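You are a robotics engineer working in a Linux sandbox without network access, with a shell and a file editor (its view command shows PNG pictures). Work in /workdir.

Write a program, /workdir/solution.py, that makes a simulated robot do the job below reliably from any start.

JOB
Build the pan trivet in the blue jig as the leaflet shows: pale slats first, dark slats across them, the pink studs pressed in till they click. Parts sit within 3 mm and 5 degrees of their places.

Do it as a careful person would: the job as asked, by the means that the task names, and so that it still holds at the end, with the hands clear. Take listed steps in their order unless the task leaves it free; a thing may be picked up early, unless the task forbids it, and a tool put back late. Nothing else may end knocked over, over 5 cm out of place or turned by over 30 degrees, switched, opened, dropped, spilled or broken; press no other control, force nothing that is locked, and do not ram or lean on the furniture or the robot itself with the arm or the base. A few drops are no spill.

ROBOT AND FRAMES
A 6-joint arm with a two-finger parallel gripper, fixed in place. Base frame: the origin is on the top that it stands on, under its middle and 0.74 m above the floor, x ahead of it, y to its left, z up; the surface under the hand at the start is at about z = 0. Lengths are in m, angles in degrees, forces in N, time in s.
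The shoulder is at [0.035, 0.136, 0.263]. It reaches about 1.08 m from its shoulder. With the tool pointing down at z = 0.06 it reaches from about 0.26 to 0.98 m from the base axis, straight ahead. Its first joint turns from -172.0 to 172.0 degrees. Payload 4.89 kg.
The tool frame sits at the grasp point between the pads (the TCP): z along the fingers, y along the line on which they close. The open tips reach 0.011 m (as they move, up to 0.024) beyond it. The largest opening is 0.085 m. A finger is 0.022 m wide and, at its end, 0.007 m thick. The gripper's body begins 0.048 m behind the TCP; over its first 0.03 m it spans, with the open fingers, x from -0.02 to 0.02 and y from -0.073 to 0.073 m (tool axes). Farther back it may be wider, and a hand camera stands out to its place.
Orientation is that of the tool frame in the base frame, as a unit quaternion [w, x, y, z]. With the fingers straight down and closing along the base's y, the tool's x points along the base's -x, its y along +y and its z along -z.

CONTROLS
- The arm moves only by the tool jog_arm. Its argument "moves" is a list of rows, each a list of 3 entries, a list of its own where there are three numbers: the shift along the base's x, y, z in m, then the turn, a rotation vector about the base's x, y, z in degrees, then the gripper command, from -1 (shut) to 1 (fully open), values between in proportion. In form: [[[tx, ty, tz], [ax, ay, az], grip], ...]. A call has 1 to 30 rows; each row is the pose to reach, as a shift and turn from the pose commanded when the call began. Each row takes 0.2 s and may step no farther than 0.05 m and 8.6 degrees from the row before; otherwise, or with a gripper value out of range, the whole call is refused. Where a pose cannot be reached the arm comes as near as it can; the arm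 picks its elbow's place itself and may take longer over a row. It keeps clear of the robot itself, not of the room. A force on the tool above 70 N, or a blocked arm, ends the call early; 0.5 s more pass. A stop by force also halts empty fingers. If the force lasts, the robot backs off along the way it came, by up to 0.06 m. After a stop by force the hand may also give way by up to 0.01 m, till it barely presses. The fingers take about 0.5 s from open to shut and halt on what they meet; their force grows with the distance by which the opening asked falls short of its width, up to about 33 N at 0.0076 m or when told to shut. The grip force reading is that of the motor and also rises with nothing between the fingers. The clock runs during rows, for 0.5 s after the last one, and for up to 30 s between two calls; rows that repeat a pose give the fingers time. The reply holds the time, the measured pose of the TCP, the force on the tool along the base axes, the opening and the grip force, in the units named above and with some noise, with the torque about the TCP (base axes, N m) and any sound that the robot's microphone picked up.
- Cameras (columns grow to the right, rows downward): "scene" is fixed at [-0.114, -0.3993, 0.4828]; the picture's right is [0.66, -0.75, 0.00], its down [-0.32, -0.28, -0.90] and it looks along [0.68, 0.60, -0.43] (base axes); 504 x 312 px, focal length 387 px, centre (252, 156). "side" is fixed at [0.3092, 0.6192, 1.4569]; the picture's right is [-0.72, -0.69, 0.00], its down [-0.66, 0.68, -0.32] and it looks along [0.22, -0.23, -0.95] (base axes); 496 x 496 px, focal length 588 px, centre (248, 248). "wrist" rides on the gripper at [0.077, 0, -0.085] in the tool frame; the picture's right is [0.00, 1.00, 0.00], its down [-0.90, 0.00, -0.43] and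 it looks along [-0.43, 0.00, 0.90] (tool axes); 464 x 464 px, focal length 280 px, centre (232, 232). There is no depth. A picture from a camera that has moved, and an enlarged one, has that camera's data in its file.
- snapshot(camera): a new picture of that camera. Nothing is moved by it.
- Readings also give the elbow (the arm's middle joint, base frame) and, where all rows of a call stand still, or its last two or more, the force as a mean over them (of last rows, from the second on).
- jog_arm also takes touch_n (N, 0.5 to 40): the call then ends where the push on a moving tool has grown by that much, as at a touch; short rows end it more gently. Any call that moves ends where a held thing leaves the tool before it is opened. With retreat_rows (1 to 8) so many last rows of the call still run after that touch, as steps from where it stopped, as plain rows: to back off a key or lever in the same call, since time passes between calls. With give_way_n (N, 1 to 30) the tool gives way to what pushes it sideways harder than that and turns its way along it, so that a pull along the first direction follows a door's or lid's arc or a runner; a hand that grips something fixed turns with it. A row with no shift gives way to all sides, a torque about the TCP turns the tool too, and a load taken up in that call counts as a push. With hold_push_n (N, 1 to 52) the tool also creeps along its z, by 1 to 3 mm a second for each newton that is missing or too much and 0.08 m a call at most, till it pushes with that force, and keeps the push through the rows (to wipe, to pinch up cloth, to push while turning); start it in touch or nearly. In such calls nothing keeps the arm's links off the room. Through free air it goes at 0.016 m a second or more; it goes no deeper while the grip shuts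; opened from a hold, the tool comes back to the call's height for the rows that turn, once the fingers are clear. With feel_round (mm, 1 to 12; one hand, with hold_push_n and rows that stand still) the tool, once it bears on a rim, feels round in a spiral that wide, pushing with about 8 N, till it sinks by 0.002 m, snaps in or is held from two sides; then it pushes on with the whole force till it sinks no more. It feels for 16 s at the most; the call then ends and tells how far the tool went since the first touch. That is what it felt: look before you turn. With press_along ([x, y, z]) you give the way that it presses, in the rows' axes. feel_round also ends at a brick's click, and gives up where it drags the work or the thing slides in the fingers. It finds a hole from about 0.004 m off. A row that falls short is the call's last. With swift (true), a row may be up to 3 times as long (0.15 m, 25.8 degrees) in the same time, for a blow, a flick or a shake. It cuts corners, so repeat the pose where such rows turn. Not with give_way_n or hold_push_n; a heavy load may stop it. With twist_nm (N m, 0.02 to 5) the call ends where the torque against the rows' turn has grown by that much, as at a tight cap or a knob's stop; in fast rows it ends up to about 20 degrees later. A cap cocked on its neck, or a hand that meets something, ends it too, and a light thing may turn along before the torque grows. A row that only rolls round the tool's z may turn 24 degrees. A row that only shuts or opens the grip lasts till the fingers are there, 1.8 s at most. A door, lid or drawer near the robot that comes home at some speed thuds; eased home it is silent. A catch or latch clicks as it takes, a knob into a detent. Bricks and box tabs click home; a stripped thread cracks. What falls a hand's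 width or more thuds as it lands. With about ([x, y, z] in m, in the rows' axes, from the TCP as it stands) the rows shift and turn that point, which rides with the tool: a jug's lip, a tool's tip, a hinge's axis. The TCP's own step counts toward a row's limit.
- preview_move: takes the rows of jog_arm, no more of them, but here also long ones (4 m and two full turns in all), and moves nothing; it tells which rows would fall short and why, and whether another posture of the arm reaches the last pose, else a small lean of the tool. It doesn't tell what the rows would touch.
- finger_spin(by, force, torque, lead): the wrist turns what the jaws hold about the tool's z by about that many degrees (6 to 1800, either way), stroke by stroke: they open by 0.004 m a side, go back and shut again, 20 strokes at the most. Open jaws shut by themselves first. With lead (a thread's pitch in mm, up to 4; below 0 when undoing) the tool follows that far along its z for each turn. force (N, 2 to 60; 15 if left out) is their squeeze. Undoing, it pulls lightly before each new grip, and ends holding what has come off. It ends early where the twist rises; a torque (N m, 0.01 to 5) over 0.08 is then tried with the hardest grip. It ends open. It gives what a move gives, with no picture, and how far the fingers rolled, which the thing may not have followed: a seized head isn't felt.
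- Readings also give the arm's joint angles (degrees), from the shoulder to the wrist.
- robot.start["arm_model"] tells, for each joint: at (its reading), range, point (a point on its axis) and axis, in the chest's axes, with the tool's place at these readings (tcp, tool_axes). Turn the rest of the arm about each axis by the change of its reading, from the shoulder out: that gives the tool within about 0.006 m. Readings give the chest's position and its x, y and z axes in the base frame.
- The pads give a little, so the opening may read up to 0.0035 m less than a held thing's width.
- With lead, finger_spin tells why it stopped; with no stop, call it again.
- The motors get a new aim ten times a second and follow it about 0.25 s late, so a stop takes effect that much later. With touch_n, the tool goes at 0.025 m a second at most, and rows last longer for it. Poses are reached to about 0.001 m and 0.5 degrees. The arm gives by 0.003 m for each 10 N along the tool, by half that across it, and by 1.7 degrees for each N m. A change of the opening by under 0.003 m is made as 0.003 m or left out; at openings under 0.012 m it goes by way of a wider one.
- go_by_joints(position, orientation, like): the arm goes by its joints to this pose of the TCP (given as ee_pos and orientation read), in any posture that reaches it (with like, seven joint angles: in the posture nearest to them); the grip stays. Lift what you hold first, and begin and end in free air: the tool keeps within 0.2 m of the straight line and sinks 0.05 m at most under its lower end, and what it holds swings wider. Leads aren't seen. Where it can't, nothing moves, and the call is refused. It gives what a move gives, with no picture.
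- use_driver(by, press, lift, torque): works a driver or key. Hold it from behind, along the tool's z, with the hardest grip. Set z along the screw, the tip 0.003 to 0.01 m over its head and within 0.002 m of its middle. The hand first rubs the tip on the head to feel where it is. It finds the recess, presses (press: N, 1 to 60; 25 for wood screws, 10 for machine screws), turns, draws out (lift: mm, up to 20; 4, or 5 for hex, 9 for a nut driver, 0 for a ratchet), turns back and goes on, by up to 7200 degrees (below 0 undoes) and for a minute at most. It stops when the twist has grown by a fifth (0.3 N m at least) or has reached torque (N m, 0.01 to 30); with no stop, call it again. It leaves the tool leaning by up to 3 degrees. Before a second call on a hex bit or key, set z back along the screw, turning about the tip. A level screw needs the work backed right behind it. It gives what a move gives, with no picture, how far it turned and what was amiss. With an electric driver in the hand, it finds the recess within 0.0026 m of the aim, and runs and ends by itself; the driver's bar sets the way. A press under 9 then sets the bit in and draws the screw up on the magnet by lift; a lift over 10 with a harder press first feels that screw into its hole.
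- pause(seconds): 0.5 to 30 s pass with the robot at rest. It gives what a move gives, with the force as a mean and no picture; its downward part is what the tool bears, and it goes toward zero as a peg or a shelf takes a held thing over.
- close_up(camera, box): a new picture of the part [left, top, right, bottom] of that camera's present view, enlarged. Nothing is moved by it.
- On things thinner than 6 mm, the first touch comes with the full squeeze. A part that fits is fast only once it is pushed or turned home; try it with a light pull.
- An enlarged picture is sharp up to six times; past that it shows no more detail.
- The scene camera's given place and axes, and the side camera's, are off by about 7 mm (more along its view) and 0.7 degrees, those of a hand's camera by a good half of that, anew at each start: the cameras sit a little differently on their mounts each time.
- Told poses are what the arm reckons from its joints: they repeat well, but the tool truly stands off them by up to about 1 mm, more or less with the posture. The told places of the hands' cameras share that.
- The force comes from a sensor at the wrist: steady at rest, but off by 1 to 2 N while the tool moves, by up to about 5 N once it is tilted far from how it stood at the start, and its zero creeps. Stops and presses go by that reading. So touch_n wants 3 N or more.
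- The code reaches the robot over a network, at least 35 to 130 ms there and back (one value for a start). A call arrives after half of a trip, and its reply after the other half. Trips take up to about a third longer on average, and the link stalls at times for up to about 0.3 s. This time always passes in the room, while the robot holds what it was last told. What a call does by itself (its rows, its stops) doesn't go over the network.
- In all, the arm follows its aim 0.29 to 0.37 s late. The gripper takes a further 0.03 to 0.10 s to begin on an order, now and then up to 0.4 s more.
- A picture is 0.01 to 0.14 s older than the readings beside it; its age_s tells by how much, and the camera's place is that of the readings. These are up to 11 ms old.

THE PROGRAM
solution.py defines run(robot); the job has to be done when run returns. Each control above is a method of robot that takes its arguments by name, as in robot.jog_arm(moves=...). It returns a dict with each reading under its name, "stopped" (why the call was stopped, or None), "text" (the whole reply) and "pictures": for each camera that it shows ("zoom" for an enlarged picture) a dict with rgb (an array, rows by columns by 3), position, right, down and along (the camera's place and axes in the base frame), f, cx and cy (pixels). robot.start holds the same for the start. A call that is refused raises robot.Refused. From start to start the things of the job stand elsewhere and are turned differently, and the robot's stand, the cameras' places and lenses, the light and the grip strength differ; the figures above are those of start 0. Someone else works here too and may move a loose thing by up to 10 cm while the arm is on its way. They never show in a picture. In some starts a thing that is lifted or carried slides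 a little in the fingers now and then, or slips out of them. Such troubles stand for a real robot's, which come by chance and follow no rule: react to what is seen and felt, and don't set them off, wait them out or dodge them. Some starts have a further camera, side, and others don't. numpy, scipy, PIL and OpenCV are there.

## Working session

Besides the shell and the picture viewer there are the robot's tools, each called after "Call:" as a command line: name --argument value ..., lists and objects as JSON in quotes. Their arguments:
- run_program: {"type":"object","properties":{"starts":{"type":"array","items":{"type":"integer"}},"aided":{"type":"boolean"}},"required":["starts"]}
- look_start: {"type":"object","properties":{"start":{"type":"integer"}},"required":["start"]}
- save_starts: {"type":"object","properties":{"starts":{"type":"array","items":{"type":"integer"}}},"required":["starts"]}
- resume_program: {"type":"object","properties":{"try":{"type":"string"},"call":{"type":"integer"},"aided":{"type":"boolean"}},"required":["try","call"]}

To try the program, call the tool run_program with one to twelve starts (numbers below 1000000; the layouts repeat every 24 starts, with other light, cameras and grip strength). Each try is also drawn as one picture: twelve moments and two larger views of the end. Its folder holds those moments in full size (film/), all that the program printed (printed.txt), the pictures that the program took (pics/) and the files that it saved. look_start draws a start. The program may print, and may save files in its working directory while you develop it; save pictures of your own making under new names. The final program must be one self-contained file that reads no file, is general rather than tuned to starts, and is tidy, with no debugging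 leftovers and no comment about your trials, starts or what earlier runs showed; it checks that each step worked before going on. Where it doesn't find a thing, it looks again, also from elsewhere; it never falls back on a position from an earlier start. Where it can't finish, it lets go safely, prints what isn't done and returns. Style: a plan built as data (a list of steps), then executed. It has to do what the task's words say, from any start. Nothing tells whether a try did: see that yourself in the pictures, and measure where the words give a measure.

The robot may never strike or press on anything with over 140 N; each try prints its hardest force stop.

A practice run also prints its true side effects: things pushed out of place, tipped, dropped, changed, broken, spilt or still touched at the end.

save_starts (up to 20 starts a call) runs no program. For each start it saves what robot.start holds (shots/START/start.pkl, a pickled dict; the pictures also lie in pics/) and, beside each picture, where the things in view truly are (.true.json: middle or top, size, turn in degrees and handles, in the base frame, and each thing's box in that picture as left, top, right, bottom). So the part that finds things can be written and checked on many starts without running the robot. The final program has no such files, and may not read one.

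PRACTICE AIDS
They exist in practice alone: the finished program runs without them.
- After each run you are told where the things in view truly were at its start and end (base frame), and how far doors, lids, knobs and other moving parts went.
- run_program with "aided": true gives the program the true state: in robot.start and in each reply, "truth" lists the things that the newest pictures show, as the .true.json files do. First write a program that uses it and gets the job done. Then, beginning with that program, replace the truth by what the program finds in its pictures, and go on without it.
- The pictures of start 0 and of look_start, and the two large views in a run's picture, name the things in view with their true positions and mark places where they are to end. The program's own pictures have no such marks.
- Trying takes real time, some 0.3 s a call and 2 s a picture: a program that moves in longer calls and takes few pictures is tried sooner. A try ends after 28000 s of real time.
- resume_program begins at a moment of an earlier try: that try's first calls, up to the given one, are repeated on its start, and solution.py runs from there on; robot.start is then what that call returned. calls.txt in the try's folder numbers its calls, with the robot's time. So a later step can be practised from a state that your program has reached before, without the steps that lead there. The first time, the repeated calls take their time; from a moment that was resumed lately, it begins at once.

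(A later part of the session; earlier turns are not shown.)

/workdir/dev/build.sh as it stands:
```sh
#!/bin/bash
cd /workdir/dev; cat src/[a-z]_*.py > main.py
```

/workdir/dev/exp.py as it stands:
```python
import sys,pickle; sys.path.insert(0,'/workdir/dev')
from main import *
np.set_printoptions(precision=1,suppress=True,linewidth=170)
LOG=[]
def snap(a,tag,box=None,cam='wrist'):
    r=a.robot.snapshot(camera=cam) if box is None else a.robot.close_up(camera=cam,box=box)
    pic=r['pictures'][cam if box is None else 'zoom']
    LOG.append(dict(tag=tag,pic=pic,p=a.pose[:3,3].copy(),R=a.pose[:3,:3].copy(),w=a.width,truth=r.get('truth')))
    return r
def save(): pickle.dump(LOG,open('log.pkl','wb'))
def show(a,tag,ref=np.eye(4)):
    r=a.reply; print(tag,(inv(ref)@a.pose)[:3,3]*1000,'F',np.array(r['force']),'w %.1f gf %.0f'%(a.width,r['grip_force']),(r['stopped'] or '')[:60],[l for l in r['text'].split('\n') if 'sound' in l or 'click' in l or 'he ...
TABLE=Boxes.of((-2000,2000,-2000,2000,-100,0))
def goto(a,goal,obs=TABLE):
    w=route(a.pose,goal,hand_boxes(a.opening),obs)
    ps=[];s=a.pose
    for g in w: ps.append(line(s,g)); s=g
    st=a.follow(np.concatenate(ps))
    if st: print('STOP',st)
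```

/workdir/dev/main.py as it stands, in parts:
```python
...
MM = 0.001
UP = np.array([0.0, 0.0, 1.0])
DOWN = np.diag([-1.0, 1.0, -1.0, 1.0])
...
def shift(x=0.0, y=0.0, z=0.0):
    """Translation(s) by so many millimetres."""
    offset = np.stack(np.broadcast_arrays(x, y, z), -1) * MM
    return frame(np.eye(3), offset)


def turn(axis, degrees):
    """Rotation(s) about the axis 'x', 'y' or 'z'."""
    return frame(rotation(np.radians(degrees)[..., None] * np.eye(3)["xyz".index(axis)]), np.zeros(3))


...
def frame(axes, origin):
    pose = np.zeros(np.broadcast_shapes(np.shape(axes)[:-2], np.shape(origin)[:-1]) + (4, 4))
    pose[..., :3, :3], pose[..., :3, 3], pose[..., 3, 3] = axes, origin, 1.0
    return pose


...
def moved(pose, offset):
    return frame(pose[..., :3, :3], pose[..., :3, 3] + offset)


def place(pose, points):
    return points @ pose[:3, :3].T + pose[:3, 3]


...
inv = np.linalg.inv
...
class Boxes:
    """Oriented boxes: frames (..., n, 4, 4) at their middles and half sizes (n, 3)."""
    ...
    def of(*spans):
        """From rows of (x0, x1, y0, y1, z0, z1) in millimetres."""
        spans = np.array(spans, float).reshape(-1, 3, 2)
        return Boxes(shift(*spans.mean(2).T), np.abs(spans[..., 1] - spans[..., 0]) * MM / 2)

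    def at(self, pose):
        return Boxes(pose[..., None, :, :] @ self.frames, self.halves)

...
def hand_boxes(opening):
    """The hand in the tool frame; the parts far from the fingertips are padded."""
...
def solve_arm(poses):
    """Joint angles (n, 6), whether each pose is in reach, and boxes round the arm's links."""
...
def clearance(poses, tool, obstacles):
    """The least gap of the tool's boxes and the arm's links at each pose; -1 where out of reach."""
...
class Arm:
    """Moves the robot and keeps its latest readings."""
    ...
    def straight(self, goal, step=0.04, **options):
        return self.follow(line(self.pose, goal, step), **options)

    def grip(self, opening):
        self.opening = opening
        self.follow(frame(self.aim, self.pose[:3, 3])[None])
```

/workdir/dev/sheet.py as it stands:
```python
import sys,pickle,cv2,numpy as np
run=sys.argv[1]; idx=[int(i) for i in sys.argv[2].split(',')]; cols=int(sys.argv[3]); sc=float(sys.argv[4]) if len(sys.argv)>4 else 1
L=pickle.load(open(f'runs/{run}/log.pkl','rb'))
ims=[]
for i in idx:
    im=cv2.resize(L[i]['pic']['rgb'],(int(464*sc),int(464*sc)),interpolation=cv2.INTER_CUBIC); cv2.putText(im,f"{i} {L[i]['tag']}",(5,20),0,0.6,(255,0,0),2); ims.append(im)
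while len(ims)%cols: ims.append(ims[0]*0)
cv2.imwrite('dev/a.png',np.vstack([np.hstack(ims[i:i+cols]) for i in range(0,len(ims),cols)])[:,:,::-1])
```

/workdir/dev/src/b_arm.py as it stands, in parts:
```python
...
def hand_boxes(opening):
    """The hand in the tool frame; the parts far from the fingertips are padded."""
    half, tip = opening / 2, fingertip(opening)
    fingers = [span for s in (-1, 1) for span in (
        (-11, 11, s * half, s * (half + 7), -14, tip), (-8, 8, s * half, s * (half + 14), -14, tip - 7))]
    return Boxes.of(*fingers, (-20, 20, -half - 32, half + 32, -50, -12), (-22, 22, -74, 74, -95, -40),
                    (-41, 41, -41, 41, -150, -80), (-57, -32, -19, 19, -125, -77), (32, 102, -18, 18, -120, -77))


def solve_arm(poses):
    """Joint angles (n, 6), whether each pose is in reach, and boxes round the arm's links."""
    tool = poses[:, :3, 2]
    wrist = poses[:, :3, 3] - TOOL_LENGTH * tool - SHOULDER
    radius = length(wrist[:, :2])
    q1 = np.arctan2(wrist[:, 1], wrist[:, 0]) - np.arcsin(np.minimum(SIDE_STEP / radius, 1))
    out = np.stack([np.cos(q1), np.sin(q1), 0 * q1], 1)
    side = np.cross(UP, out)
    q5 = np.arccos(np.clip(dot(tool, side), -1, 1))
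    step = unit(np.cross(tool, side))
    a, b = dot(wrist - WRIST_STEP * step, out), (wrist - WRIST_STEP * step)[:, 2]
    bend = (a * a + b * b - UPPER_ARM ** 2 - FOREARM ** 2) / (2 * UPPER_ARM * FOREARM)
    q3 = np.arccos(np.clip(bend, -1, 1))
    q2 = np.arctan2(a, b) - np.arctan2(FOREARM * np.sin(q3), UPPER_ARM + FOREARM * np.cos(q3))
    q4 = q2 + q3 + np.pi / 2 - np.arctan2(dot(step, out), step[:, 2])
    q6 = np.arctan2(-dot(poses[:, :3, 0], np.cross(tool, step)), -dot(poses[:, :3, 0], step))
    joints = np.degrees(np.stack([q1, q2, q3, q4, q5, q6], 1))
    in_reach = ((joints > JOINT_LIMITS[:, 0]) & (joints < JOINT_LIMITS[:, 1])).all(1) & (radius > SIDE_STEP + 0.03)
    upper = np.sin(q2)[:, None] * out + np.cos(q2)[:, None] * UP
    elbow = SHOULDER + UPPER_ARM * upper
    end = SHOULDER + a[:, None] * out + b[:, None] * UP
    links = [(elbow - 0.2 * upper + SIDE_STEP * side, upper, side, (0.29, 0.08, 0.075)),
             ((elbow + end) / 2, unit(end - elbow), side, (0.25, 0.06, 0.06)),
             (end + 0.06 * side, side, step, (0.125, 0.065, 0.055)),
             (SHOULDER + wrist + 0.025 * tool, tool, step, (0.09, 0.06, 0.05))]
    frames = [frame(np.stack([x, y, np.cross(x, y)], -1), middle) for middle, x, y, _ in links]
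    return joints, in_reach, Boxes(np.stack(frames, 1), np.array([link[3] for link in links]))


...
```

View /workdir/dev/a.png

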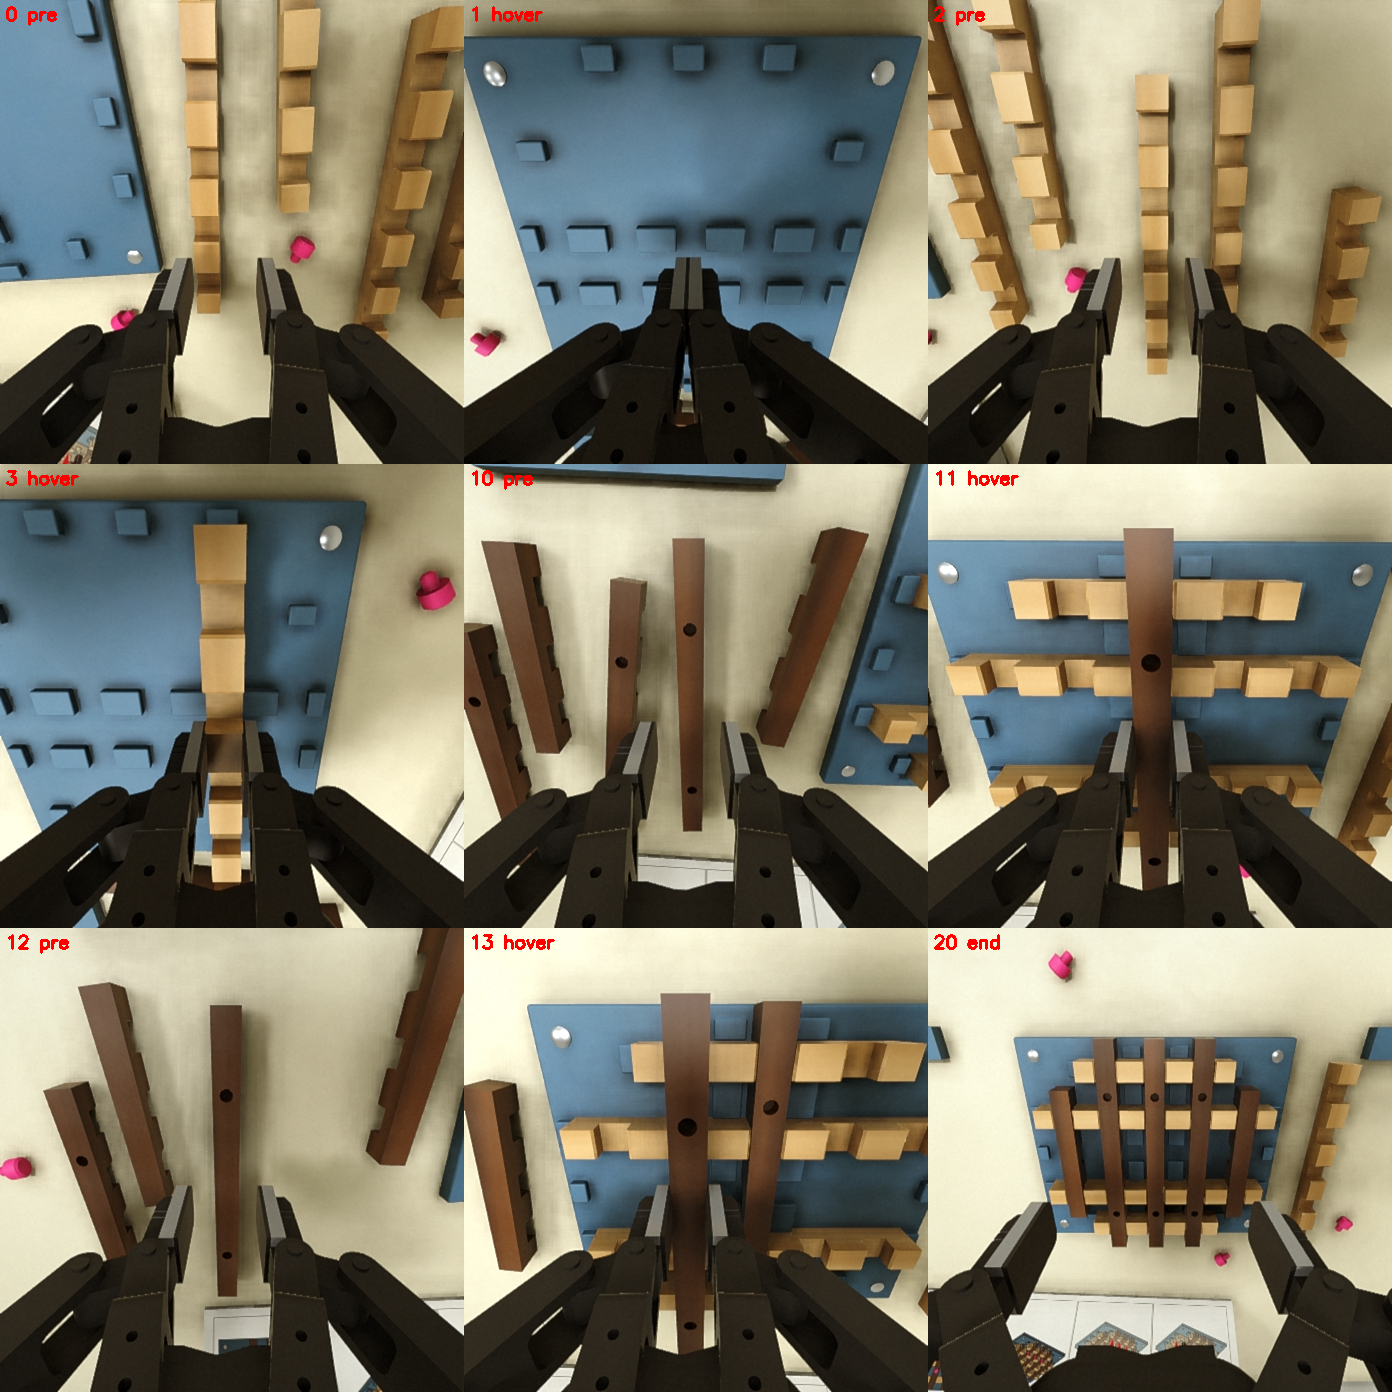

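```bash
cd /workdir
cat > solution.py <<'E'
import sys; sys.path.insert(0,'/workdir/dev')
from exp import *
J=shift(591,-187,0)@turn('z',-45.)
def zoom(a,tag,P,size=116):
    R=a.pose[:3,:3]; c=place(a.pose,np.array([.077,0,-.085])); s,co=np.sin(np.radians(25.5)),np.cos(np.radians(25.5))
    q=(P-c)@R@np.array([[0,1,0],[-co,0,-s],[-s,0,co]]).T; u=np.clip(q[:2]/q[2]*280+232,size/2,464-size/2).astype(int)
    snap(a,tag,[int(u[0]-size//2),int(u[1]-size//2),int(u[0]+size//2),int(u[1]+size//2)])
def rel(phi,flip,d=4.5,clear=1.0):
    f=np.radians(phi)
    if phi==0: return shift(0,0,2)@turn('z',180.*flip)@DOWN@shift(0,0,-23.7)
    return shift(clear+11*np.cos(f)-7.5,0,-8+d+11*np.sin(f))@turn('y',float(phi))@turn('z',180.*flip)@DOWN@shift(0,0,-23.7)
ST=[((704,-442),None,0,0,(40,-60)),((530,-349),177,45,0,(-40,-60)),((920,-457),-40,30,0,(0,-60)),((637,-24),174,60,1,(-40,60))]
def run(robot):
    a=Arm(robot); obs=TABLE+Boxes.of((-120,120,-105,105,0,12),(-105,105,-105,105,0,34),(-300,300,230,400,0,270),(186,334,-112,-88,0,12),(-334,-186,-112,-88,0,12)).at(J)
    try:
      for (x,y),yaw,phi,flip,(X,Y) in ST:
        S=shift(x,y,12)@turn('z',45.) if yaw is None else shift(x,y,7.5)@turn('z',float(yaw))@shift(1,0,0)@turn('y',-90.)
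        for flip in (flip,1-flip):
            g=rel(phi,flip); G=S@g; c=clearance(np.array([G,G@shift(0,0,-60)]),hand_boxes(28),obs); print('pick',phi,flip,c*1000,'cam up' if G[2,0]>0 else 'cam down')
            if c.min()>0: break
        else: continue
        a.opening=28; goto(a,G@shift(0,0,-60),obs); zoom(a,'pre',S[:3,3])
        a.straight(G@shift(0,0,-15)); a.straight(G,0.003,touch_n=4); show(a,'down',G)
        a.grip(0); show(a,'grip',G)
        a.straight(G@shift(0,0,-60),0.02); show(a,'lift',G); zoom(a,'held',(a.pose@inv(g))[:3,3])
        Ts=J@shift(X,Y,34)@turn('z',np.arange(0,360,15.))@g
        c=clearance(moved(Ts,0.0045*UP),hand_boxes(28),obs); q=solve_arm(Ts)[0]
        i=np.argmax((c>0)*1000-abs(q[:,4]-90)-abs(q[:,5])*.1+(Ts[:,2,0]*0)); T=Ts[i]; print('spin',i,q[i],c[i])
        H=J@shift(X,Y,34)
        goto(a,moved(T,0.04*UP),obs); a.straight(moved(T,0.013*UP),0.01); zoom(a,'hover',H[:3,3]+0.012*UP,150)
        for dz in (7,5,4,3,2,1,0):
            if phi and dz<3: break
            a.straight(moved(T,dz*MM*UP),0.001,touch_n=8); show(a,'ins %d'%dz,T*1); 
            if a.reply['stopped']: break
        a.grip(26); zoom(a,'released',H[:3,3]+0.008*UP,150)
        a.straight(moved(a.pose,0.05*UP),0.02)
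        a.opening=0; P=H@shift(0,0,10+23.7)@turn('z',90.)@DOWN
        goto(a,moved(P,0.03*UP),obs); zoom(a,'prepress',H[:3,3]+0.008*UP,100)
        a.straight(moved(P,0.012*UP)); a.straight(moved(P,-0.004*UP),0.001,touch_n=4); show(a,'touch',P)
        for k in range(8):
            a.straight(moved(a.pose,-0.002*UP),0.001); show(a,'press',P)
            if 'click' in a.reply['text']: print(a.reply['text'][-300:],list(a.reply))
            if a.reply['force'][2]>50: break
        a.straight(moved(P,0.012*UP)); a.straight(moved(P,-0.004*UP),0.001,touch_n=4); show(a,'touch',P)
        a.straight(moved(P,0.06*UP))
      a.grip(85); goto(a,J@shift(0,-40,180)@turn('z',90.)@DOWN,obs); snap(a,'end')
    finally: save()
E
```

```text
(no output)
```

Call:
resume_program --try "010_start22" --call 163 --aided true

```text
start 22: the program ran to its end; ended at 340 s after 38 calls; force stops 0; side effects: none; picture: runs/011_start22/film.png
truly, at the start (base frame, m): long pale slat middle [0.538, -0.003, 0.011], turned 41.0 degrees; short pale slat middle [0.439, -0.041, 0.011], turned 45.0 degrees; long pale slat middle [0.447, 0.06, 0.011], turned 43.0 degrees; long pale slat middle [0.395, 0.073, 0.011], turned 46.0 degrees; short pale slat middle [0.374, 0.17, 0.011], turned -130.0 degrees; short dark slat middle [0.702, -0.302, 0.011], turned 36.0 degrees; long dark slat middle [0.782, -0.315, 0.011], turned 47.0 degrees; long dark slat middle [0.832, -0.336, 0.011], turned 38.0 degrees; short dark slat middle [0.827, -0.41, 0.011], turned 45.0 degrees; long dark slat middle [0.917, -0.378, 0.011], turned 43.0 degrees; silicone stud middle [0.164, 0.099, 0.008], turned 91.0 degrees; silicone stud middle [0.505, 0.035, 0.008], turned 15.0 degrees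; silicone stud middle [0.53, -0.349, 0.008], turned 177.0 degrees; silicone stud middle [0.637, -0.024, 0.008], turned 174.0 degrees; silicone stud middle [0.704, -0.442, 0.013], turned -45.0 degrees; silicone stud middle [0.92, -0.457, 0.008], turned -40.0 degrees
truly, at the end (base frame, m): long pale slat middle [0.488, -0.055, 0.011], turned 45.0 degrees; short pale slat middle [0.647, -0.131, 0.023], turned -45.0 degrees; long pale slat middle [0.619, -0.159, 0.023], turned -45.0 degrees; long pale slat middle [0.563, -0.216, 0.023], turned -45.0 degrees; short pale slat middle [0.534, -0.244, 0.023], turned 135.0 degrees; short dark slat middle [0.647, -0.244, 0.023], turned 45.0 degrees; long dark slat middle [0.591, -0.187, 0.023], turned 45.0 degrees; long dark slat middle [0.619, -0.216, 0.023], turned 45.0 degrees; short dark slat middle [0.534, -0.131, 0.023], turned 45.0 degrees; long dark slat middle [0.563, -0.159, 0.023], turned 45.0 degrees; silicone stud middle [0.164, 0.099, 0.008], turned 91.0 degrees; silicone stud middle [0.505, 0.035, 0.008], turned 15.0 degrees; silicone stud middle [0.53, -0.349, 0.008], turned 177.0 degrees; silicone stud middle [0.637, -0.024, 0.008], turned 174.0 degrees; silicone stud middle [0.577, -0.258, 0.035], turned -135.0 degrees; silicone stud middle [0.92, -0.457, 0.008], turned -40.0 degrees
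pick 0 0 [ 2.5 30. ] cam down
down [-0.5 -0.4  0. ] F [-0.2 -0.4  0. ] w 28.6 gf 0  []
grip [-0.5 -0.4  0. ] F [-0.3 -0.4 -0.1] w 14.3 gf 33  []
lift [  0.4   1.  -59.5] F [-0.5 -0.4 -0.4] w 14.3 gf 33  []
spin 0 [-39.9  33.1 111.  144.1  90.    5.1] 0.00698
ins 7 [-0.4  0.  -6.5] F [-0.3 -0.4  0.2] w 14.3 gf 33  []
ins 5 [-0.2 -0.1 -5.5] F [-0.3 -0.7  0.2] w 15.0 gf 33  []
ins 4 [-0.4  0.1 -4.3] F [-0.1 -0.4  0.3] w 15.0 gf 33  []
ins 3 [-0.1 -0.  -3.6] F [-0.3 -0.4  0.3] w 15.0 gf 32  []
ins 2 [-0.5 -0.2 -1.7] F [-0.5 -0.5  0. ] w 15.0 gf 32  []
ins 1 [-0.6 -0.1 -1.3] F [ 0.  -0.8  2.1] w 15.0 gf 33  []
ins 0 [-0.6 -0.1 -1.2] F [-0.3 -0.5  3.2] w 15.0 gf 33  []
touch [ 0.1 -0.3 -1.3] F [-0.2  0.1  0.7] w 0.0 gf 23 stopped in row 15: the force on the tool changed by as much  []
press [ 0.1 -0.6 -1.2] F [-0.7  0.5  5.4] w 0.0 gf 23  []
press [-0.  -0.7 -1.1] F [-2.4  1.8 10.2] w 0.0 gf 23  []
press [-0.  -0.9 -1. ] F [-3.9  2.6 15.5] w 0.0 gf 23  []
press [-0.1 -1.1 -0.8] F [-4.9  3.5 20.4] w 0.0 gf 23  []
press [ 0.2 -0.7  0.3] F [-3.7  2.7 20.9] w 0.0 gf 23  ['heard: snap']
press [-0.  -0.9  0.3] F [-7.3  2.  27.7] w 0.0 gf 23  []
press [-0.  -1.   0.3] F [-8.2  5.2 33.1] w 0.0 gf 22  []
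press [-0.1 -0.9  0.4] F [-6.2  3.2 34.4] w 0.0 gf 23  []
touch [0.5 0.5 0. ] F [ 0.1 -0.5  0.8] w 0.0 gf 26 stopped in row 4: the force on the tool changed by as much a []
pick 45 0 [-14.1   9.8] cam down
pick 45 1 [-14.1   9.8] cam up
pick 30 0 [-29.9 -30.5] cam down
pick 30 1 [-1000. -1000.] cam up
pick 60 1 [-91.5 -91.6] cam up
pick 60 0 [-1000. -1000.] cam down
```

```bash
cd /workdir; python3 - <<'E'
import re
s=open('dev/src/b_arm.py').read()
old=s[s.index('    return Boxes.of(*fingers'):s.index('def solve_arm')]
new='''    wide = 62 + opening / 7
    return Boxes.of(*fingers, (-20, 20, -half - 14, half + 14, -95, -15), (-14, 14, -half - 32, half + 32, -45, -16),
                    (-15, 15, -wide, wide, -105, -42), (-41, 41, -41, 41, -150, -80),
                    (-57, -32, -19, 19, -125, -77), (32, 102, -18, 18, -120, -77))


'''
open('dev/src/b_arm.py','w').write(s.replace(old,new))
s=open('solution.py').read()
s=s.replace("ST=[((704,-442),None,0,0,(40,-60)),((530,-349),177,45,0,(-40,-60)),((920,-457),-40,30,0,(0,-60)),((637,-24),174,60,1,(-40,60))]",
"ST=[((530,-349),177,45,0,(-40,-60)),((920,-457),-40,30,0,(0,-60)),((637,-24),174,60,1,(-40,60)),((505,35),15,60,0,(40,-60))]")
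s=s.replace("""        for flip in (flip,1-flip):
""","""        g=shift(1.5-7.5,0,4)@turn('y',90.)@DOWN@shift(0,0,-23.7); S2=shift(430,-330,7.5)@turn('z',180.)@turn('y',-90.)
        cands=[g,g@turn('z',180.)]; g=max(cands,key=lambda g:clearance(np.array([S@g,S2@g]),hand_boxes(28),obs).min()); G=S@g
        print('stage',clearance(np.array([S@g,S2@g]),hand_boxes(28),obs)*1000)
        a.opening=28; goto(a,G@shift(0,0,-60),obs); zoom(a,'pre0',S[:3,3])
        a.straight(G@shift(0,0,-15)); a.straight(G,0.003,touch_n=4); show(a,'down',G)
        a.grip(0); show(a,'grip',G); a.straight(G@shift(0,0,-60),0.02)
        G=S2@g; goto(a,G@shift(0,0,-60),obs); a.straight(G@shift(0,0,-8)); a.straight(G,0.002,touch_n=4); show(a,'put',G); a.grip(28); a.straight(G@shift(0,0,-60),0.02)
        r=snap(a,'staged'); t=min([t for t in r['truth']['things'] if 'stud' in t['name']] if isinstance(r['truth'],dict) else [t for t in r['truth'] if 'stud' in t['name']],key=lambda t:abs(t['centre'][0]-.43)+abs(t['centre'][1]+.33)); print(t)
        S=shift(t['centre'][0]*1000,t['centre'][1]*1000,7.5)@turn('z',float(t['yaw']))@shift(1,0,0)@turn('y',-90.)
        for flip in (flip,1-flip):
""")
s=s.replace("for k in range(8):","for k in range(10):").replace("if 'click' in a.reply['text']: print(a.reply['text'][-300:],list(a.reply))","if 'heard' in a.reply['text']: print(list(a.reply),a.reply.get('heard')); break")
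open('solution.py','w').write(s)
E
dev/build.sh
```

```text
(no output)
```

Call:
resume_program --try "010_start22" --call 163 --aided true

```text
start 22: the program crashed; ended at 369 s after 47 calls; force stops 0; side effects: none; picture: runs/012_start22/film.png
truly, at the start (base frame, m): long pale slat middle [0.538, -0.003, 0.011], turned 41.0 degrees; short pale slat middle [0.439, -0.041, 0.011], turned 45.0 degrees; long pale slat middle [0.447, 0.06, 0.011], turned 43.0 degrees; long pale slat middle [0.395, 0.073, 0.011], turned 46.0 degrees; short pale slat middle [0.374, 0.17, 0.011], turned -130.0 degrees; short dark slat middle [0.702, -0.302, 0.011], turned 36.0 degrees; long dark slat middle [0.782, -0.315, 0.011], turned 47.0 degrees; long dark slat middle [0.832, -0.336, 0.011], turned 38.0 degrees; short dark slat middle [0.827, -0.41, 0.011], turned 45.0 degrees; long dark slat middle [0.917, -0.378, 0.011], turned 43.0 degrees; silicone stud middle [0.164, 0.099, 0.008], turned 91.0 degrees; silicone stud middle [0.505, 0.035, 0.008], turned 15.0 degrees; silicone stud middle [0.53, -0.349, 0.008], turned 177.0 degrees; silicone stud middle [0.637, -0.024, 0.008], turned 174.0 degrees; silicone stud middle [0.704, -0.442, 0.013], turned -45.0 degrees; silicone stud middle [0.92, -0.457, 0.008], turned -40.0 degrees
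truly, at the end (base frame, m): long pale slat middle [0.488, -0.055, 0.011], turned 45.0 degrees; short pale slat middle [0.647, -0.131, 0.023], turned -45.0 degrees; long pale slat middle [0.619, -0.159, 0.023], turned -45.0 degrees; long pale slat middle [0.563, -0.216, 0.023], turned -45.0 degrees; short pale slat middle [0.534, -0.244, 0.023], turned 135.0 degrees; short dark slat middle [0.647, -0.244, 0.023], turned 45.0 degrees; long dark slat middle [0.591, -0.187, 0.023], turned 45.0 degrees; long dark slat middle [0.619, -0.216, 0.023], turned 45.0 degrees; short dark slat middle [0.534, -0.131, 0.023], turned 45.0 degrees; long dark slat middle [0.563, -0.16, 0.023], turned 45.0 degrees; silicone stud middle [0.164, 0.099, 0.008], turned 91.0 degrees; silicone stud middle [0.505, 0.035, 0.008], turned 15.0 degrees; silicone stud middle [0.523, -0.2, 0.04], turned -49.0 degrees; silicone stud middle [0.704, -0.442, 0.013], turned -45.0 degrees; silicone stud middle [0.92, -0.457, 0.008], turned -40.0 degrees; leaflet middle [0.891, -0.044, 0.133], turned -48.0 degrees
stage [2. 2.]
down [-0.  -0.4 -0.1] F [-0.8 -0.6 -0.1] w 27.9 gf 0  []
grip [-0.  -0.4 -0.1] F [-0.6 -0.6  0.2] w 14.3 gf 33  []
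put [-0.1 -0.3 -0.7] F [-0.4 -0.4  0.2] w 14.3 gf 33  []
{'name': 'silicone stud', 'centre': [0.431, -0.323, 0.007], 'size': [0.015, 0.015, 0.018], 'yaw': 90.0, 'tilt': 90, 'foot_top_z': [-0.003, 0.018]}
pick 45 0 [ 1.3 30. ] cam down
down [0.4 0.4 0.5] F [ 0.9  1.  -1.6] w 27.5 gf 0  []
grip [0.4 0.4 0.4] F [ 0.7  0.7 -1.2] w 9.5 gf 33  []
lift [ -0.4   0.3 -59.8] F [ 0.4  1.1 -1.9] w 9.5 gf 33  []
spin 0 [-40.7  46.   85.8  86.9  87.    3. ] 0.0013394112549695372
ins 7 [ 5.4 -0.1 -5.1] F [ 0.2  0.5 -0.3] w 9.9 gf 33  []
ins 5 [ 5.2 -0.1 -5.3] F [-0.2  1.   5.2] w 9.9 gf 33  []
ins 4 [ 4.  -0.3 -5.3] F [ 0.4  0.  -0.3] w 9.9 gf 33 stopped in row 5: the force on the tool changed by as much a []
touch [-0.  -0.8 -4.7] F [-0.3 -0.7  1.2] w 0.0 gf 24 stopped in row 12: the force on the tool changed by as much  []
press [-0.1 -0.8 -4.6] F [-0.7 -0.6  4.8] w 0.0 gf 23  []
press [-0.2 -0.8 -4.5] F [0.  0.8 9.9] w 0.0 gf 23  []
press [-0.4 -1.2 -4.5] F [-1.2  1.  15.4] w 0.0 gf 23  []
press [-0.7 -1.9 -4.5] F [-2.2  1.4 20.1] w 0.0 gf 23  []
press [-0.7 -1.8 -4.4] F [-1.7  2.5 25.2] w 0.0 gf 23  []
press [-0.8 -2.  -4.4] F [-2.4  3.3 30.6] w 0.0 gf 23  []
press [-0.8 -2.5 -4.4] F [-3.3  4.3 35.9] w 0.0 gf 23  []
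press [-1.  -2.5 -4.2] F [-3.2  2.9 40.3] w 0.0 gf 23  []
press [-1.  -2.7 -4.1] F [-3.8  3.  45.4] w 0.0 gf 23  []
press [-1.  -3.  -4.1] F [-4.3  6.  51. ] w 0.0 gf 24  []
touch [ 0.9 -0.6 -4.2] F [-0.6 -0.3  2.9] w 0.0 gf 27 stopped in row 4: the force on the tool changed by as much a []
stage [-1000.     2.]
Traceback (most recent call last):
  File "solution.py", line 21, in run
    a.opening=28; goto(a,G@shift(0,0,-60),obs); zoom(a,'pre0',S[:3,3])
                  ~~~~^^^^^^^^^^^^^^^^^^^^^^^^
  File "/workdir/dev/exp.py", line 17, in goto
    for g in w: ps.append(line(s,g)); s=g
             ^
TypeError: 'NoneType' object is not iterable
```

```bash
cd /workdir; python3 dev/sheet.py 012_start22 0,1,2,3,4,5,6 4 0.85; python3 -c "
import pickle
L=pickle.load(open('runs/012_start22/log.pkl','rb'))
for l in L:
    print(l['tag'],[t for t in l['truth'] if 'stud' in t['name']][:3])
"
```

```text
pre0 [{'name': 'silicone stud', 'centre': [0.164, 0.099, 0.008], 'size': [0.015, 0.015, 0.018], 'yaw': 91.0, 'tilt': 90, 'foot_top_z': [0.0, 0.015]}, {'name': 'silicone stud', 'centre': [0.505, 0.035, 0.008], 'size': [0.015, 0.015, 0.018], 'yaw': 15.0, 'tilt': 90, 'foot_top_z': [0.0, 0.015]}, {'name': 'silicone stud', 'centre': [0.53, -0.349, 0.008], 'size': [0.015, 0.015, 0.018], 'yaw': 177.0, 'tilt': 90, 'foot_top_z': [0.0, 0.015]}]
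staged [{'name': 'silicone stud', 'centre': [0.164, 0.099, 0.008], 'size': [0.015, 0.015, 0.018], 'yaw': 91.0, 'tilt': 90, 'foot_top_z': [0.0, 0.015]}, {'name': 'silicone stud', 'centre': [0.431, -0.323, 0.007], 'size': [0.015, 0.015, 0.018], 'yaw': 90.0, 'tilt': 90, 'foot_top_z': [-0.003, 0.018]}, {'name': 'silicone stud', 'centre': [0.704, -0.442, 0.013], 'size': [0.015, 0.015, 0.018], 'yaw': -45.0, 'tilt': 0, 'foot_top_z': [0.004, 0.022]}]
pre [{'name': 'silicone stud', 'centre': [0.164, 0.099, 0.008], 'size': [0.015, 0.015, 0.018], 'yaw': 91.0, 'tilt': 90, 'foot_top_z': [0.0, 0.015]}, {'name': 'silicone stud', 'centre': [0.431, -0.323, 0.007], 'size': [0.015, 0.015, 0.018], 'yaw': 90.0, 'tilt': 90, 'foot_top_z': [-0.003, 0.018]}, {'name': 'silicone stud', 'centre': [0.704, -0.442, 0.013], 'size': [0.015, 0.015, 0.018], 'yaw': -45.0, 'tilt': 0, 'foot_top_z': [0.004, 0.022]}]
held [{'name': 'silicone stud', 'centre': [0.164, 0.099, 0.008], 'size': [0.015, 0.015, 0.018], 'yaw': 91.0, 'tilt': 90, 'foot_top_z': [0.0, 0.015]}, {'name': 'silicone stud', 'centre': [0.427, -0.364, 0.051], 'size': [0.015, 0.015, 0.018], 'yaw': 87.0, 'tilt': 86, 'foot_top_z': [0.04, 0.062]}, {'name': 'silicone stud', 'centre': [0.704, -0.442, 0.013], 'size': [0.015, 0.015, 0.018], 'yaw': -45.0, 'tilt': 0, 'foot_top_z': [0.004, 0.022]}]
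hover [{'name': 'silicone stud', 'centre': [0.164, 0.099, 0.008], 'size': [0.015, 0.015, 0.018], 'yaw': 91.0, 'tilt': 90, 'foot_top_z': [0.0, 0.015]}, {'name': 'silicone stud', 'centre': [0.522, -0.199, 0.046], 'size': [0.015, 0.015, 0.018], 'yaw': -48.0, 'tilt': 85, 'foot_top_z': [0.035, 0.057]}, {'name': 'silicone stud', 'centre': [0.704, -0.442, 0.013], 'size': [0.015, 0.015, 0.018], 'yaw': -45.0, 'tilt': 0, 'foot_top_z': [0.004, 0.022]}]
released [{'name': 'silicone stud', 'centre': [0.164, 0.099, 0.008], 'size': [0.015, 0.015, 0.018], 'yaw': 91.0, 'tilt': 90, 'foot_top_z': [0.0, 0.015]}, {'name': 'silicone stud', 'centre': [0.522, -0.199, 0.042], 'size': [0.015, 0.015, 0.018], 'yaw': -41.0, 'tilt': 90, 'foot_top_z': [0.031, 0.052]}, {'name': 'silicone stud', 'centre': [0.704, -0.442, 0.013], 'size': [0.015, 0.015, 0.018], 'yaw': -45.0, 'tilt': 0, 'foot_top_z': [0.004, 0.022]}]
prepress [{'name': 'silicone stud', 'centre': [0.164, 0.099, 0.008], 'size': [0.015, 0.015, 0.018], 'yaw': 91.0, 'tilt': 90, 'foot_top_z': [0.0, 0.015]}, {'name': 'silicone stud', 'centre': [0.522, -0.199, 0.042], 'size': [0.015, 0.015, 0.018], 'yaw': -41.0, 'tilt': 90, 'foot_top_z': [0.031, 0.052]}, {'name': 'silicone stud', 'centre': [0.704, -0.442, 0.013], 'size': [0.015, 0.015, 0.018], 'yaw': -45.0, 'tilt': 0, 'foot_top_z': [0.004, 0.022]}]
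```

View /workdir/dev/a.png

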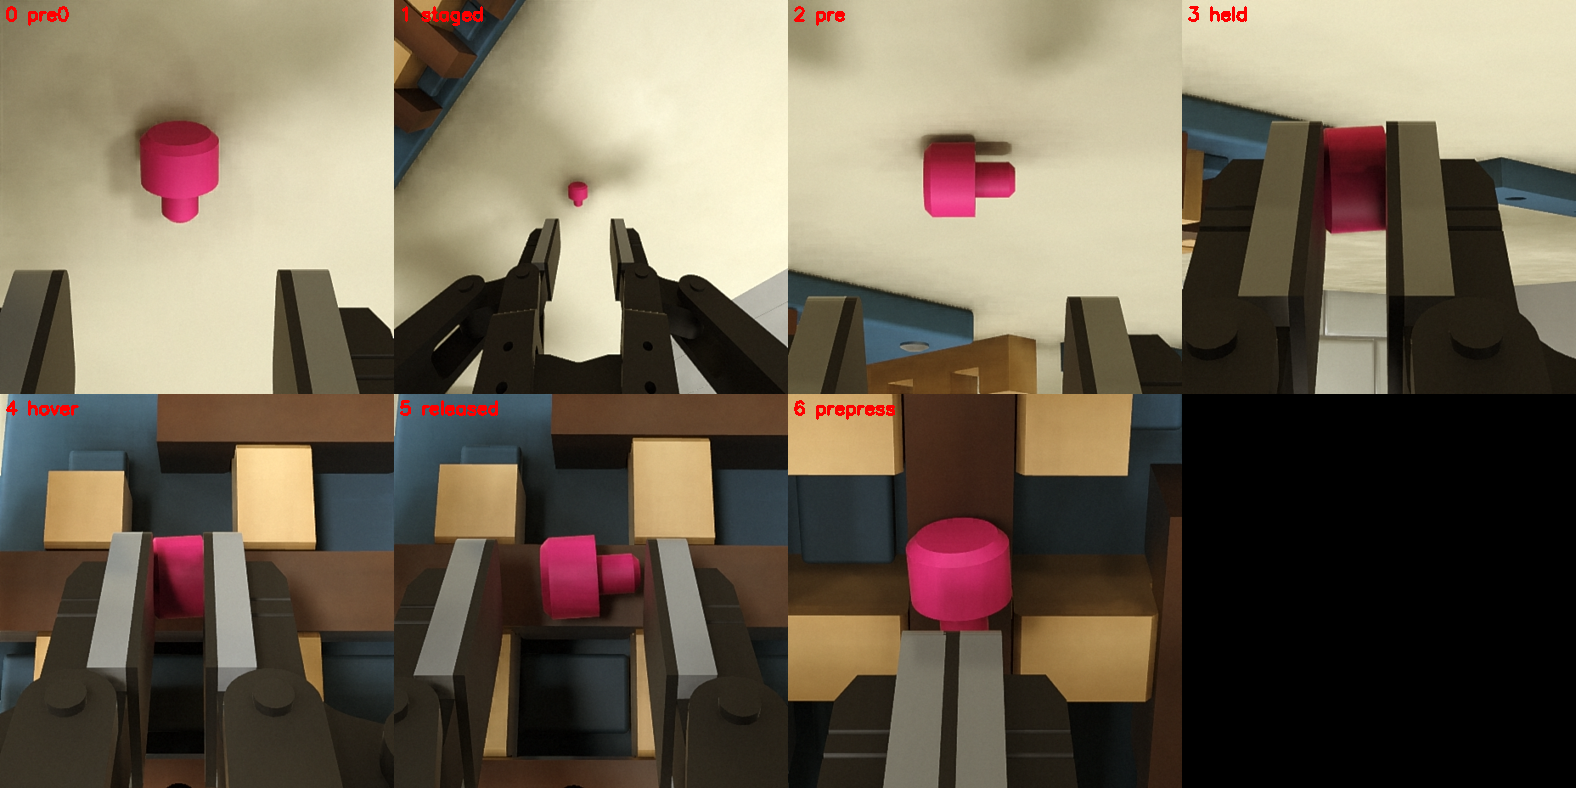

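```bash
cd /workdir
python3 - <<'E'
import sys; sys.path.insert(0,'dev')
from main import *
import pickle
np.set_printoptions(precision=4,suppress=True,linewidth=170)
for s in range(0,24):
    st=pickle.load(open(f'shots/{s}/start.pkl','rb'))
    class R: start=st
    a=Arm(R); p=st['pictures']['wrist']; C=frame(np.array([p['right'],p['down'],p['along']]).T,np.array(p['position']))
    M=inv(a.pose)@C; print(s,a.pose[:3,3],M[:3,3],M[:3,2],p['f'],p['cx'],p['rgb'].shape,list(st['pictures']), st['orientation'])
L=pickle.load(open('runs/010_start22/log.pkl','rb'))
for l in L[:12]:
    p=l['pic']; C=frame(np.array([p['right'],p['down'],p['along']]).T,np.array(p['position'])); M=inv(frame(l['R'],l['p']))@C; print(M[:3,3],M[:3,2],M[:3,0])
E
```

```text
0 [0.4977 0.2176 0.3377] [ 0.0775 -0.0003 -0.0843] [-0.432   0.0002  0.9018] 280.2 232.0 (464, 464, 3) ['scene', 'wrist', 'side'] [0.0, -0.001, 1.0, 0.0]
1 [ 0.4813 -0.3215  0.2736] [ 0.0768  0.0009 -0.0841] [-0.4313  0.      0.9022] 280.2 232.0 (464, 464, 3) ['scene', 'wrist', 'side'] [0.0, 0.0, 1.0, 0.0]
2 [ 0.4667 -0.1566  0.3087] [ 0.0762 -0.     -0.0817] [-0.4307  0.0006  0.9025] 280.2 232.0 (464, 464, 3) ['scene', 'wrist', 'side'] [0.001, -0.001, 1.0, 0.0]
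3 [0.5792 0.0368 0.2584] [ 0.0775 -0.0008 -0.0842] [-0.4303 -0.0007  0.9026] 280.2 232.0 (464, 464, 3) ['scene', 'wrist', 'side'] [0.0, 0.0, 1.0, -0.001]
4 [ 0.6208 -0.1582  0.3033] [ 0.0774 -0.0005 -0.0844] [-0.4294  0.0016  0.9031] 280.2 232.0 (464, 464, 3) ['scene', 'wrist', 'side'] [0.0, 0.0, 1.0, 0.0]
5 [ 0.2004 -0.582   0.2998] [ 0.0756  0.0001 -0.0839] [-0.4313 -0.0004  0.9022] 280.2 232.0 (464, 464, 3) ['scene', 'wrist', 'side'] [0.0, 0.0, 1.0, 0.0]
6 [-0.031  -0.5594  0.3408] [ 0.0761 -0.0009 -0.084 ] [-0.4298 -0.0031  0.9029] 280.2 232.0 (464, 464, 3) ['scene', 'wrist', 'side'] [0.0, 0.0, 1.0, 0.0]
7 [ 0.4211 -0.3891  0.3118] [ 0.0772 -0.0005 -0.0841] [-0.4294  0.0027  0.9031] 280.2 232.0 (464, 464, 3) ['scene', 'wrist', 'side'] [0.0, 0.0, 1.0, -0.001]
8 [ 0.3004 -0.5368  0.2449] [ 0.0774  0.0009 -0.0842] [-0.4301 -0.0001  0.9027] 280.2 232.0 (464, 464, 3) ['scene', 'wrist', 'side'] [0.0, 0.001, 1.0, -0.001]
9 [ 0.5688 -0.0894  0.2766] [ 0.0769  0.0007 -0.0839] [-0.4295  0.0013  0.9031] 280.2 232.0 (464, 464, 3) ['scene', 'wrist', 'side'] [0.0, 0.0, 1.0, 0.0]
10 [0.5073 0.2178 0.3425] [ 0.0762  0.0005 -0.0843] [-0.4298  0.0006  0.903 ] 280.2 232.0 (464, 464, 3) ['scene', 'wrist', 'side'] [0.001, 0.0, 1.0, -0.001]
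11 [ 0.4538 -0.2707  0.3057] [ 0.0769  0.0006 -0.0839] [-0.4296  0.0014  0.9031] 280.2 232.0 (464, 464, 3) ['scene', 'wrist', 'side'] [0.001, 0.0, 1.0, -0.001]
12 [ 0.2434 -0.4366  0.28  ] [ 0.0776 -0.0003 -0.0842] [-0.4306 -0.0021  0.9025] 280.2 232.0 (464, 464, 3) ['scene', 'wrist', 'side'] [0.0, 0.0, 1.0, 0.0]
13 [ 0.597  -0.2388  0.2461] [ 0.0768  0.0006 -0.0839] [-0.432   0.0019  0.9019] 280.2 232.0 (464, 464, 3) ['scene', 'wrist', 'side'] [0.0, 0.0, 1.0, -0.001]
14 [ 0.3461 -0.5245  0.3266] [ 0.0761  0.     -0.0841] [-0.4292  0.0008  0.9032] 280.2 232.0 (464, 464, 3) ['scene', 'wrist', 'side'] [0.0, 0.0, 1.0, 0.0]
15 [0.635  0.1226 0.3363] [ 0.0763  0.0002 -0.0842] [-0.4321  0.0015  0.9018] 280.2 232.0 (464, 464, 3) ['scene', 'wrist', 'side'] [-0.001, 0.001, 1.0, 0.0]
16 [ 0.2712 -0.3999  0.2666] [ 0.0773  0.001  -0.084 ] [-0.4302  0.0019  0.9027] 280.2 232.0 (464, 464, 3) ['scene', 'wrist', 'side'] [0.0, 0.0, 1.0, 0.0]
17 [ 0.4056 -0.3886  0.2973] [ 0.0773  0.0007 -0.0839] [-0.429   0.0004  0.9033] 280.2 232.0 (464, 464, 3) ['scene', 'wrist', 'side'] [0.0, 0.0, 1.0, 0.0]
18 [ 0.3797 -0.2431  0.2986] [ 0.0769  0.0006 -0.0846] [-0.4289  0.0003  0.9034] 280.2 232.0 (464, 464, 3) ['scene', 'wrist', 'side'] [0.0, 0.001, 1.0, 0.0]
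19 [ 0.3714 -0.1179  0.3353] [ 0.0776  0.0005 -0.0842] [-0.4306  0.0027  0.9025] 280.2 232.0 (464, 464, 3) ['scene', 'wrist', 'side'] [-0.001, 0.001, 1.0, 0.0]
20 [ 0.3863 -0.2366  0.2667] [ 0.0755  0.0002 -0.0837] [-0.4292  0.0011  0.9032] 280.2 232.0 (464, 464, 3) ['scene', 'wrist', 'side'] [0.0, 0.0, 1.0, 0.0]
21 [ 0.4533 -0.2019  0.267 ] [ 0.0778  0.0011 -0.0838] [-0.4316  0.0011  0.9021] 280.2 232.0 (464, 464, 3) ['scene', 'wrist', 'side'] [0.0, -0.001, 1.0, -0.002]
22 [0.5078 0.0239 0.2931] [ 0.0762 -0.0005 -0.0843] [-0.4301 -0.0007  0.9029] 280.2 232.0 (464, 464, 3) ['scene', 'wrist', 'side'] [0.001, 0.0, 1.0, 0.001]
23 [ 0.4975 -0.3852  0.2696] [ 0.076   0.0001 -0.084 ] [-0.4296 -0.0002  0.903 ] 280.2 232.0 (464, 464, 3) ['scene', 'wrist', 'side'] [0.0, 0.0, 1.0, 0.0]
[ 0.0764 -0.0007 -0.0841] [-0.4298 -0.001   0.903 ] [-0.0005  1.0001  0.0009]
[ 0.0759  0.0004 -0.084 ] [-0.4309 -0.0012  0.9023] [-0.0001  1.      0.0014]
[ 0.0764 -0.0007 -0.084 ] [-0.4287 -0.0029  0.9034] [-0.0015  1.      0.0025]
[ 0.0761  0.0002 -0.0839] [-0.4312 -0.0008  0.9023] [0.0003 1.     0.001 ]
[ 0.0763 -0.001  -0.0842] [-0.4291  0.0005  0.9034] [-0.0003  1.     -0.0006]
[ 0.076   0.0001 -0.0842] [-0.4298  0.0006  0.9029] [ 0.0009  1.     -0.0001]
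[ 0.077  -0.0011 -0.0842] [-0.4297 -0.0005  0.903 ] [-0.0006  1.      0.0003]
[ 0.0761 -0.0001 -0.0844] [-0.4314 -0.      0.9022] [0.0006 1.     0.0004]
[ 0.0766 -0.0012 -0.0841] [-0.4284 -0.0001  0.9037] [-0.0002  0.9999  0.    ]
[ 0.0761  0.0001 -0.0842] [-0.4311  0.0008  0.9023] [ 0.0008  1.     -0.0005]
[ 0.0768 -0.0005 -0.0838] [-0.4314 -0.0023  0.9022] [0.0006 1.     0.0029]
[ 0.0768 -0.001  -0.0841] [-0.4296 -0.0011  0.903 ] [-0.      1.      0.0012]
```

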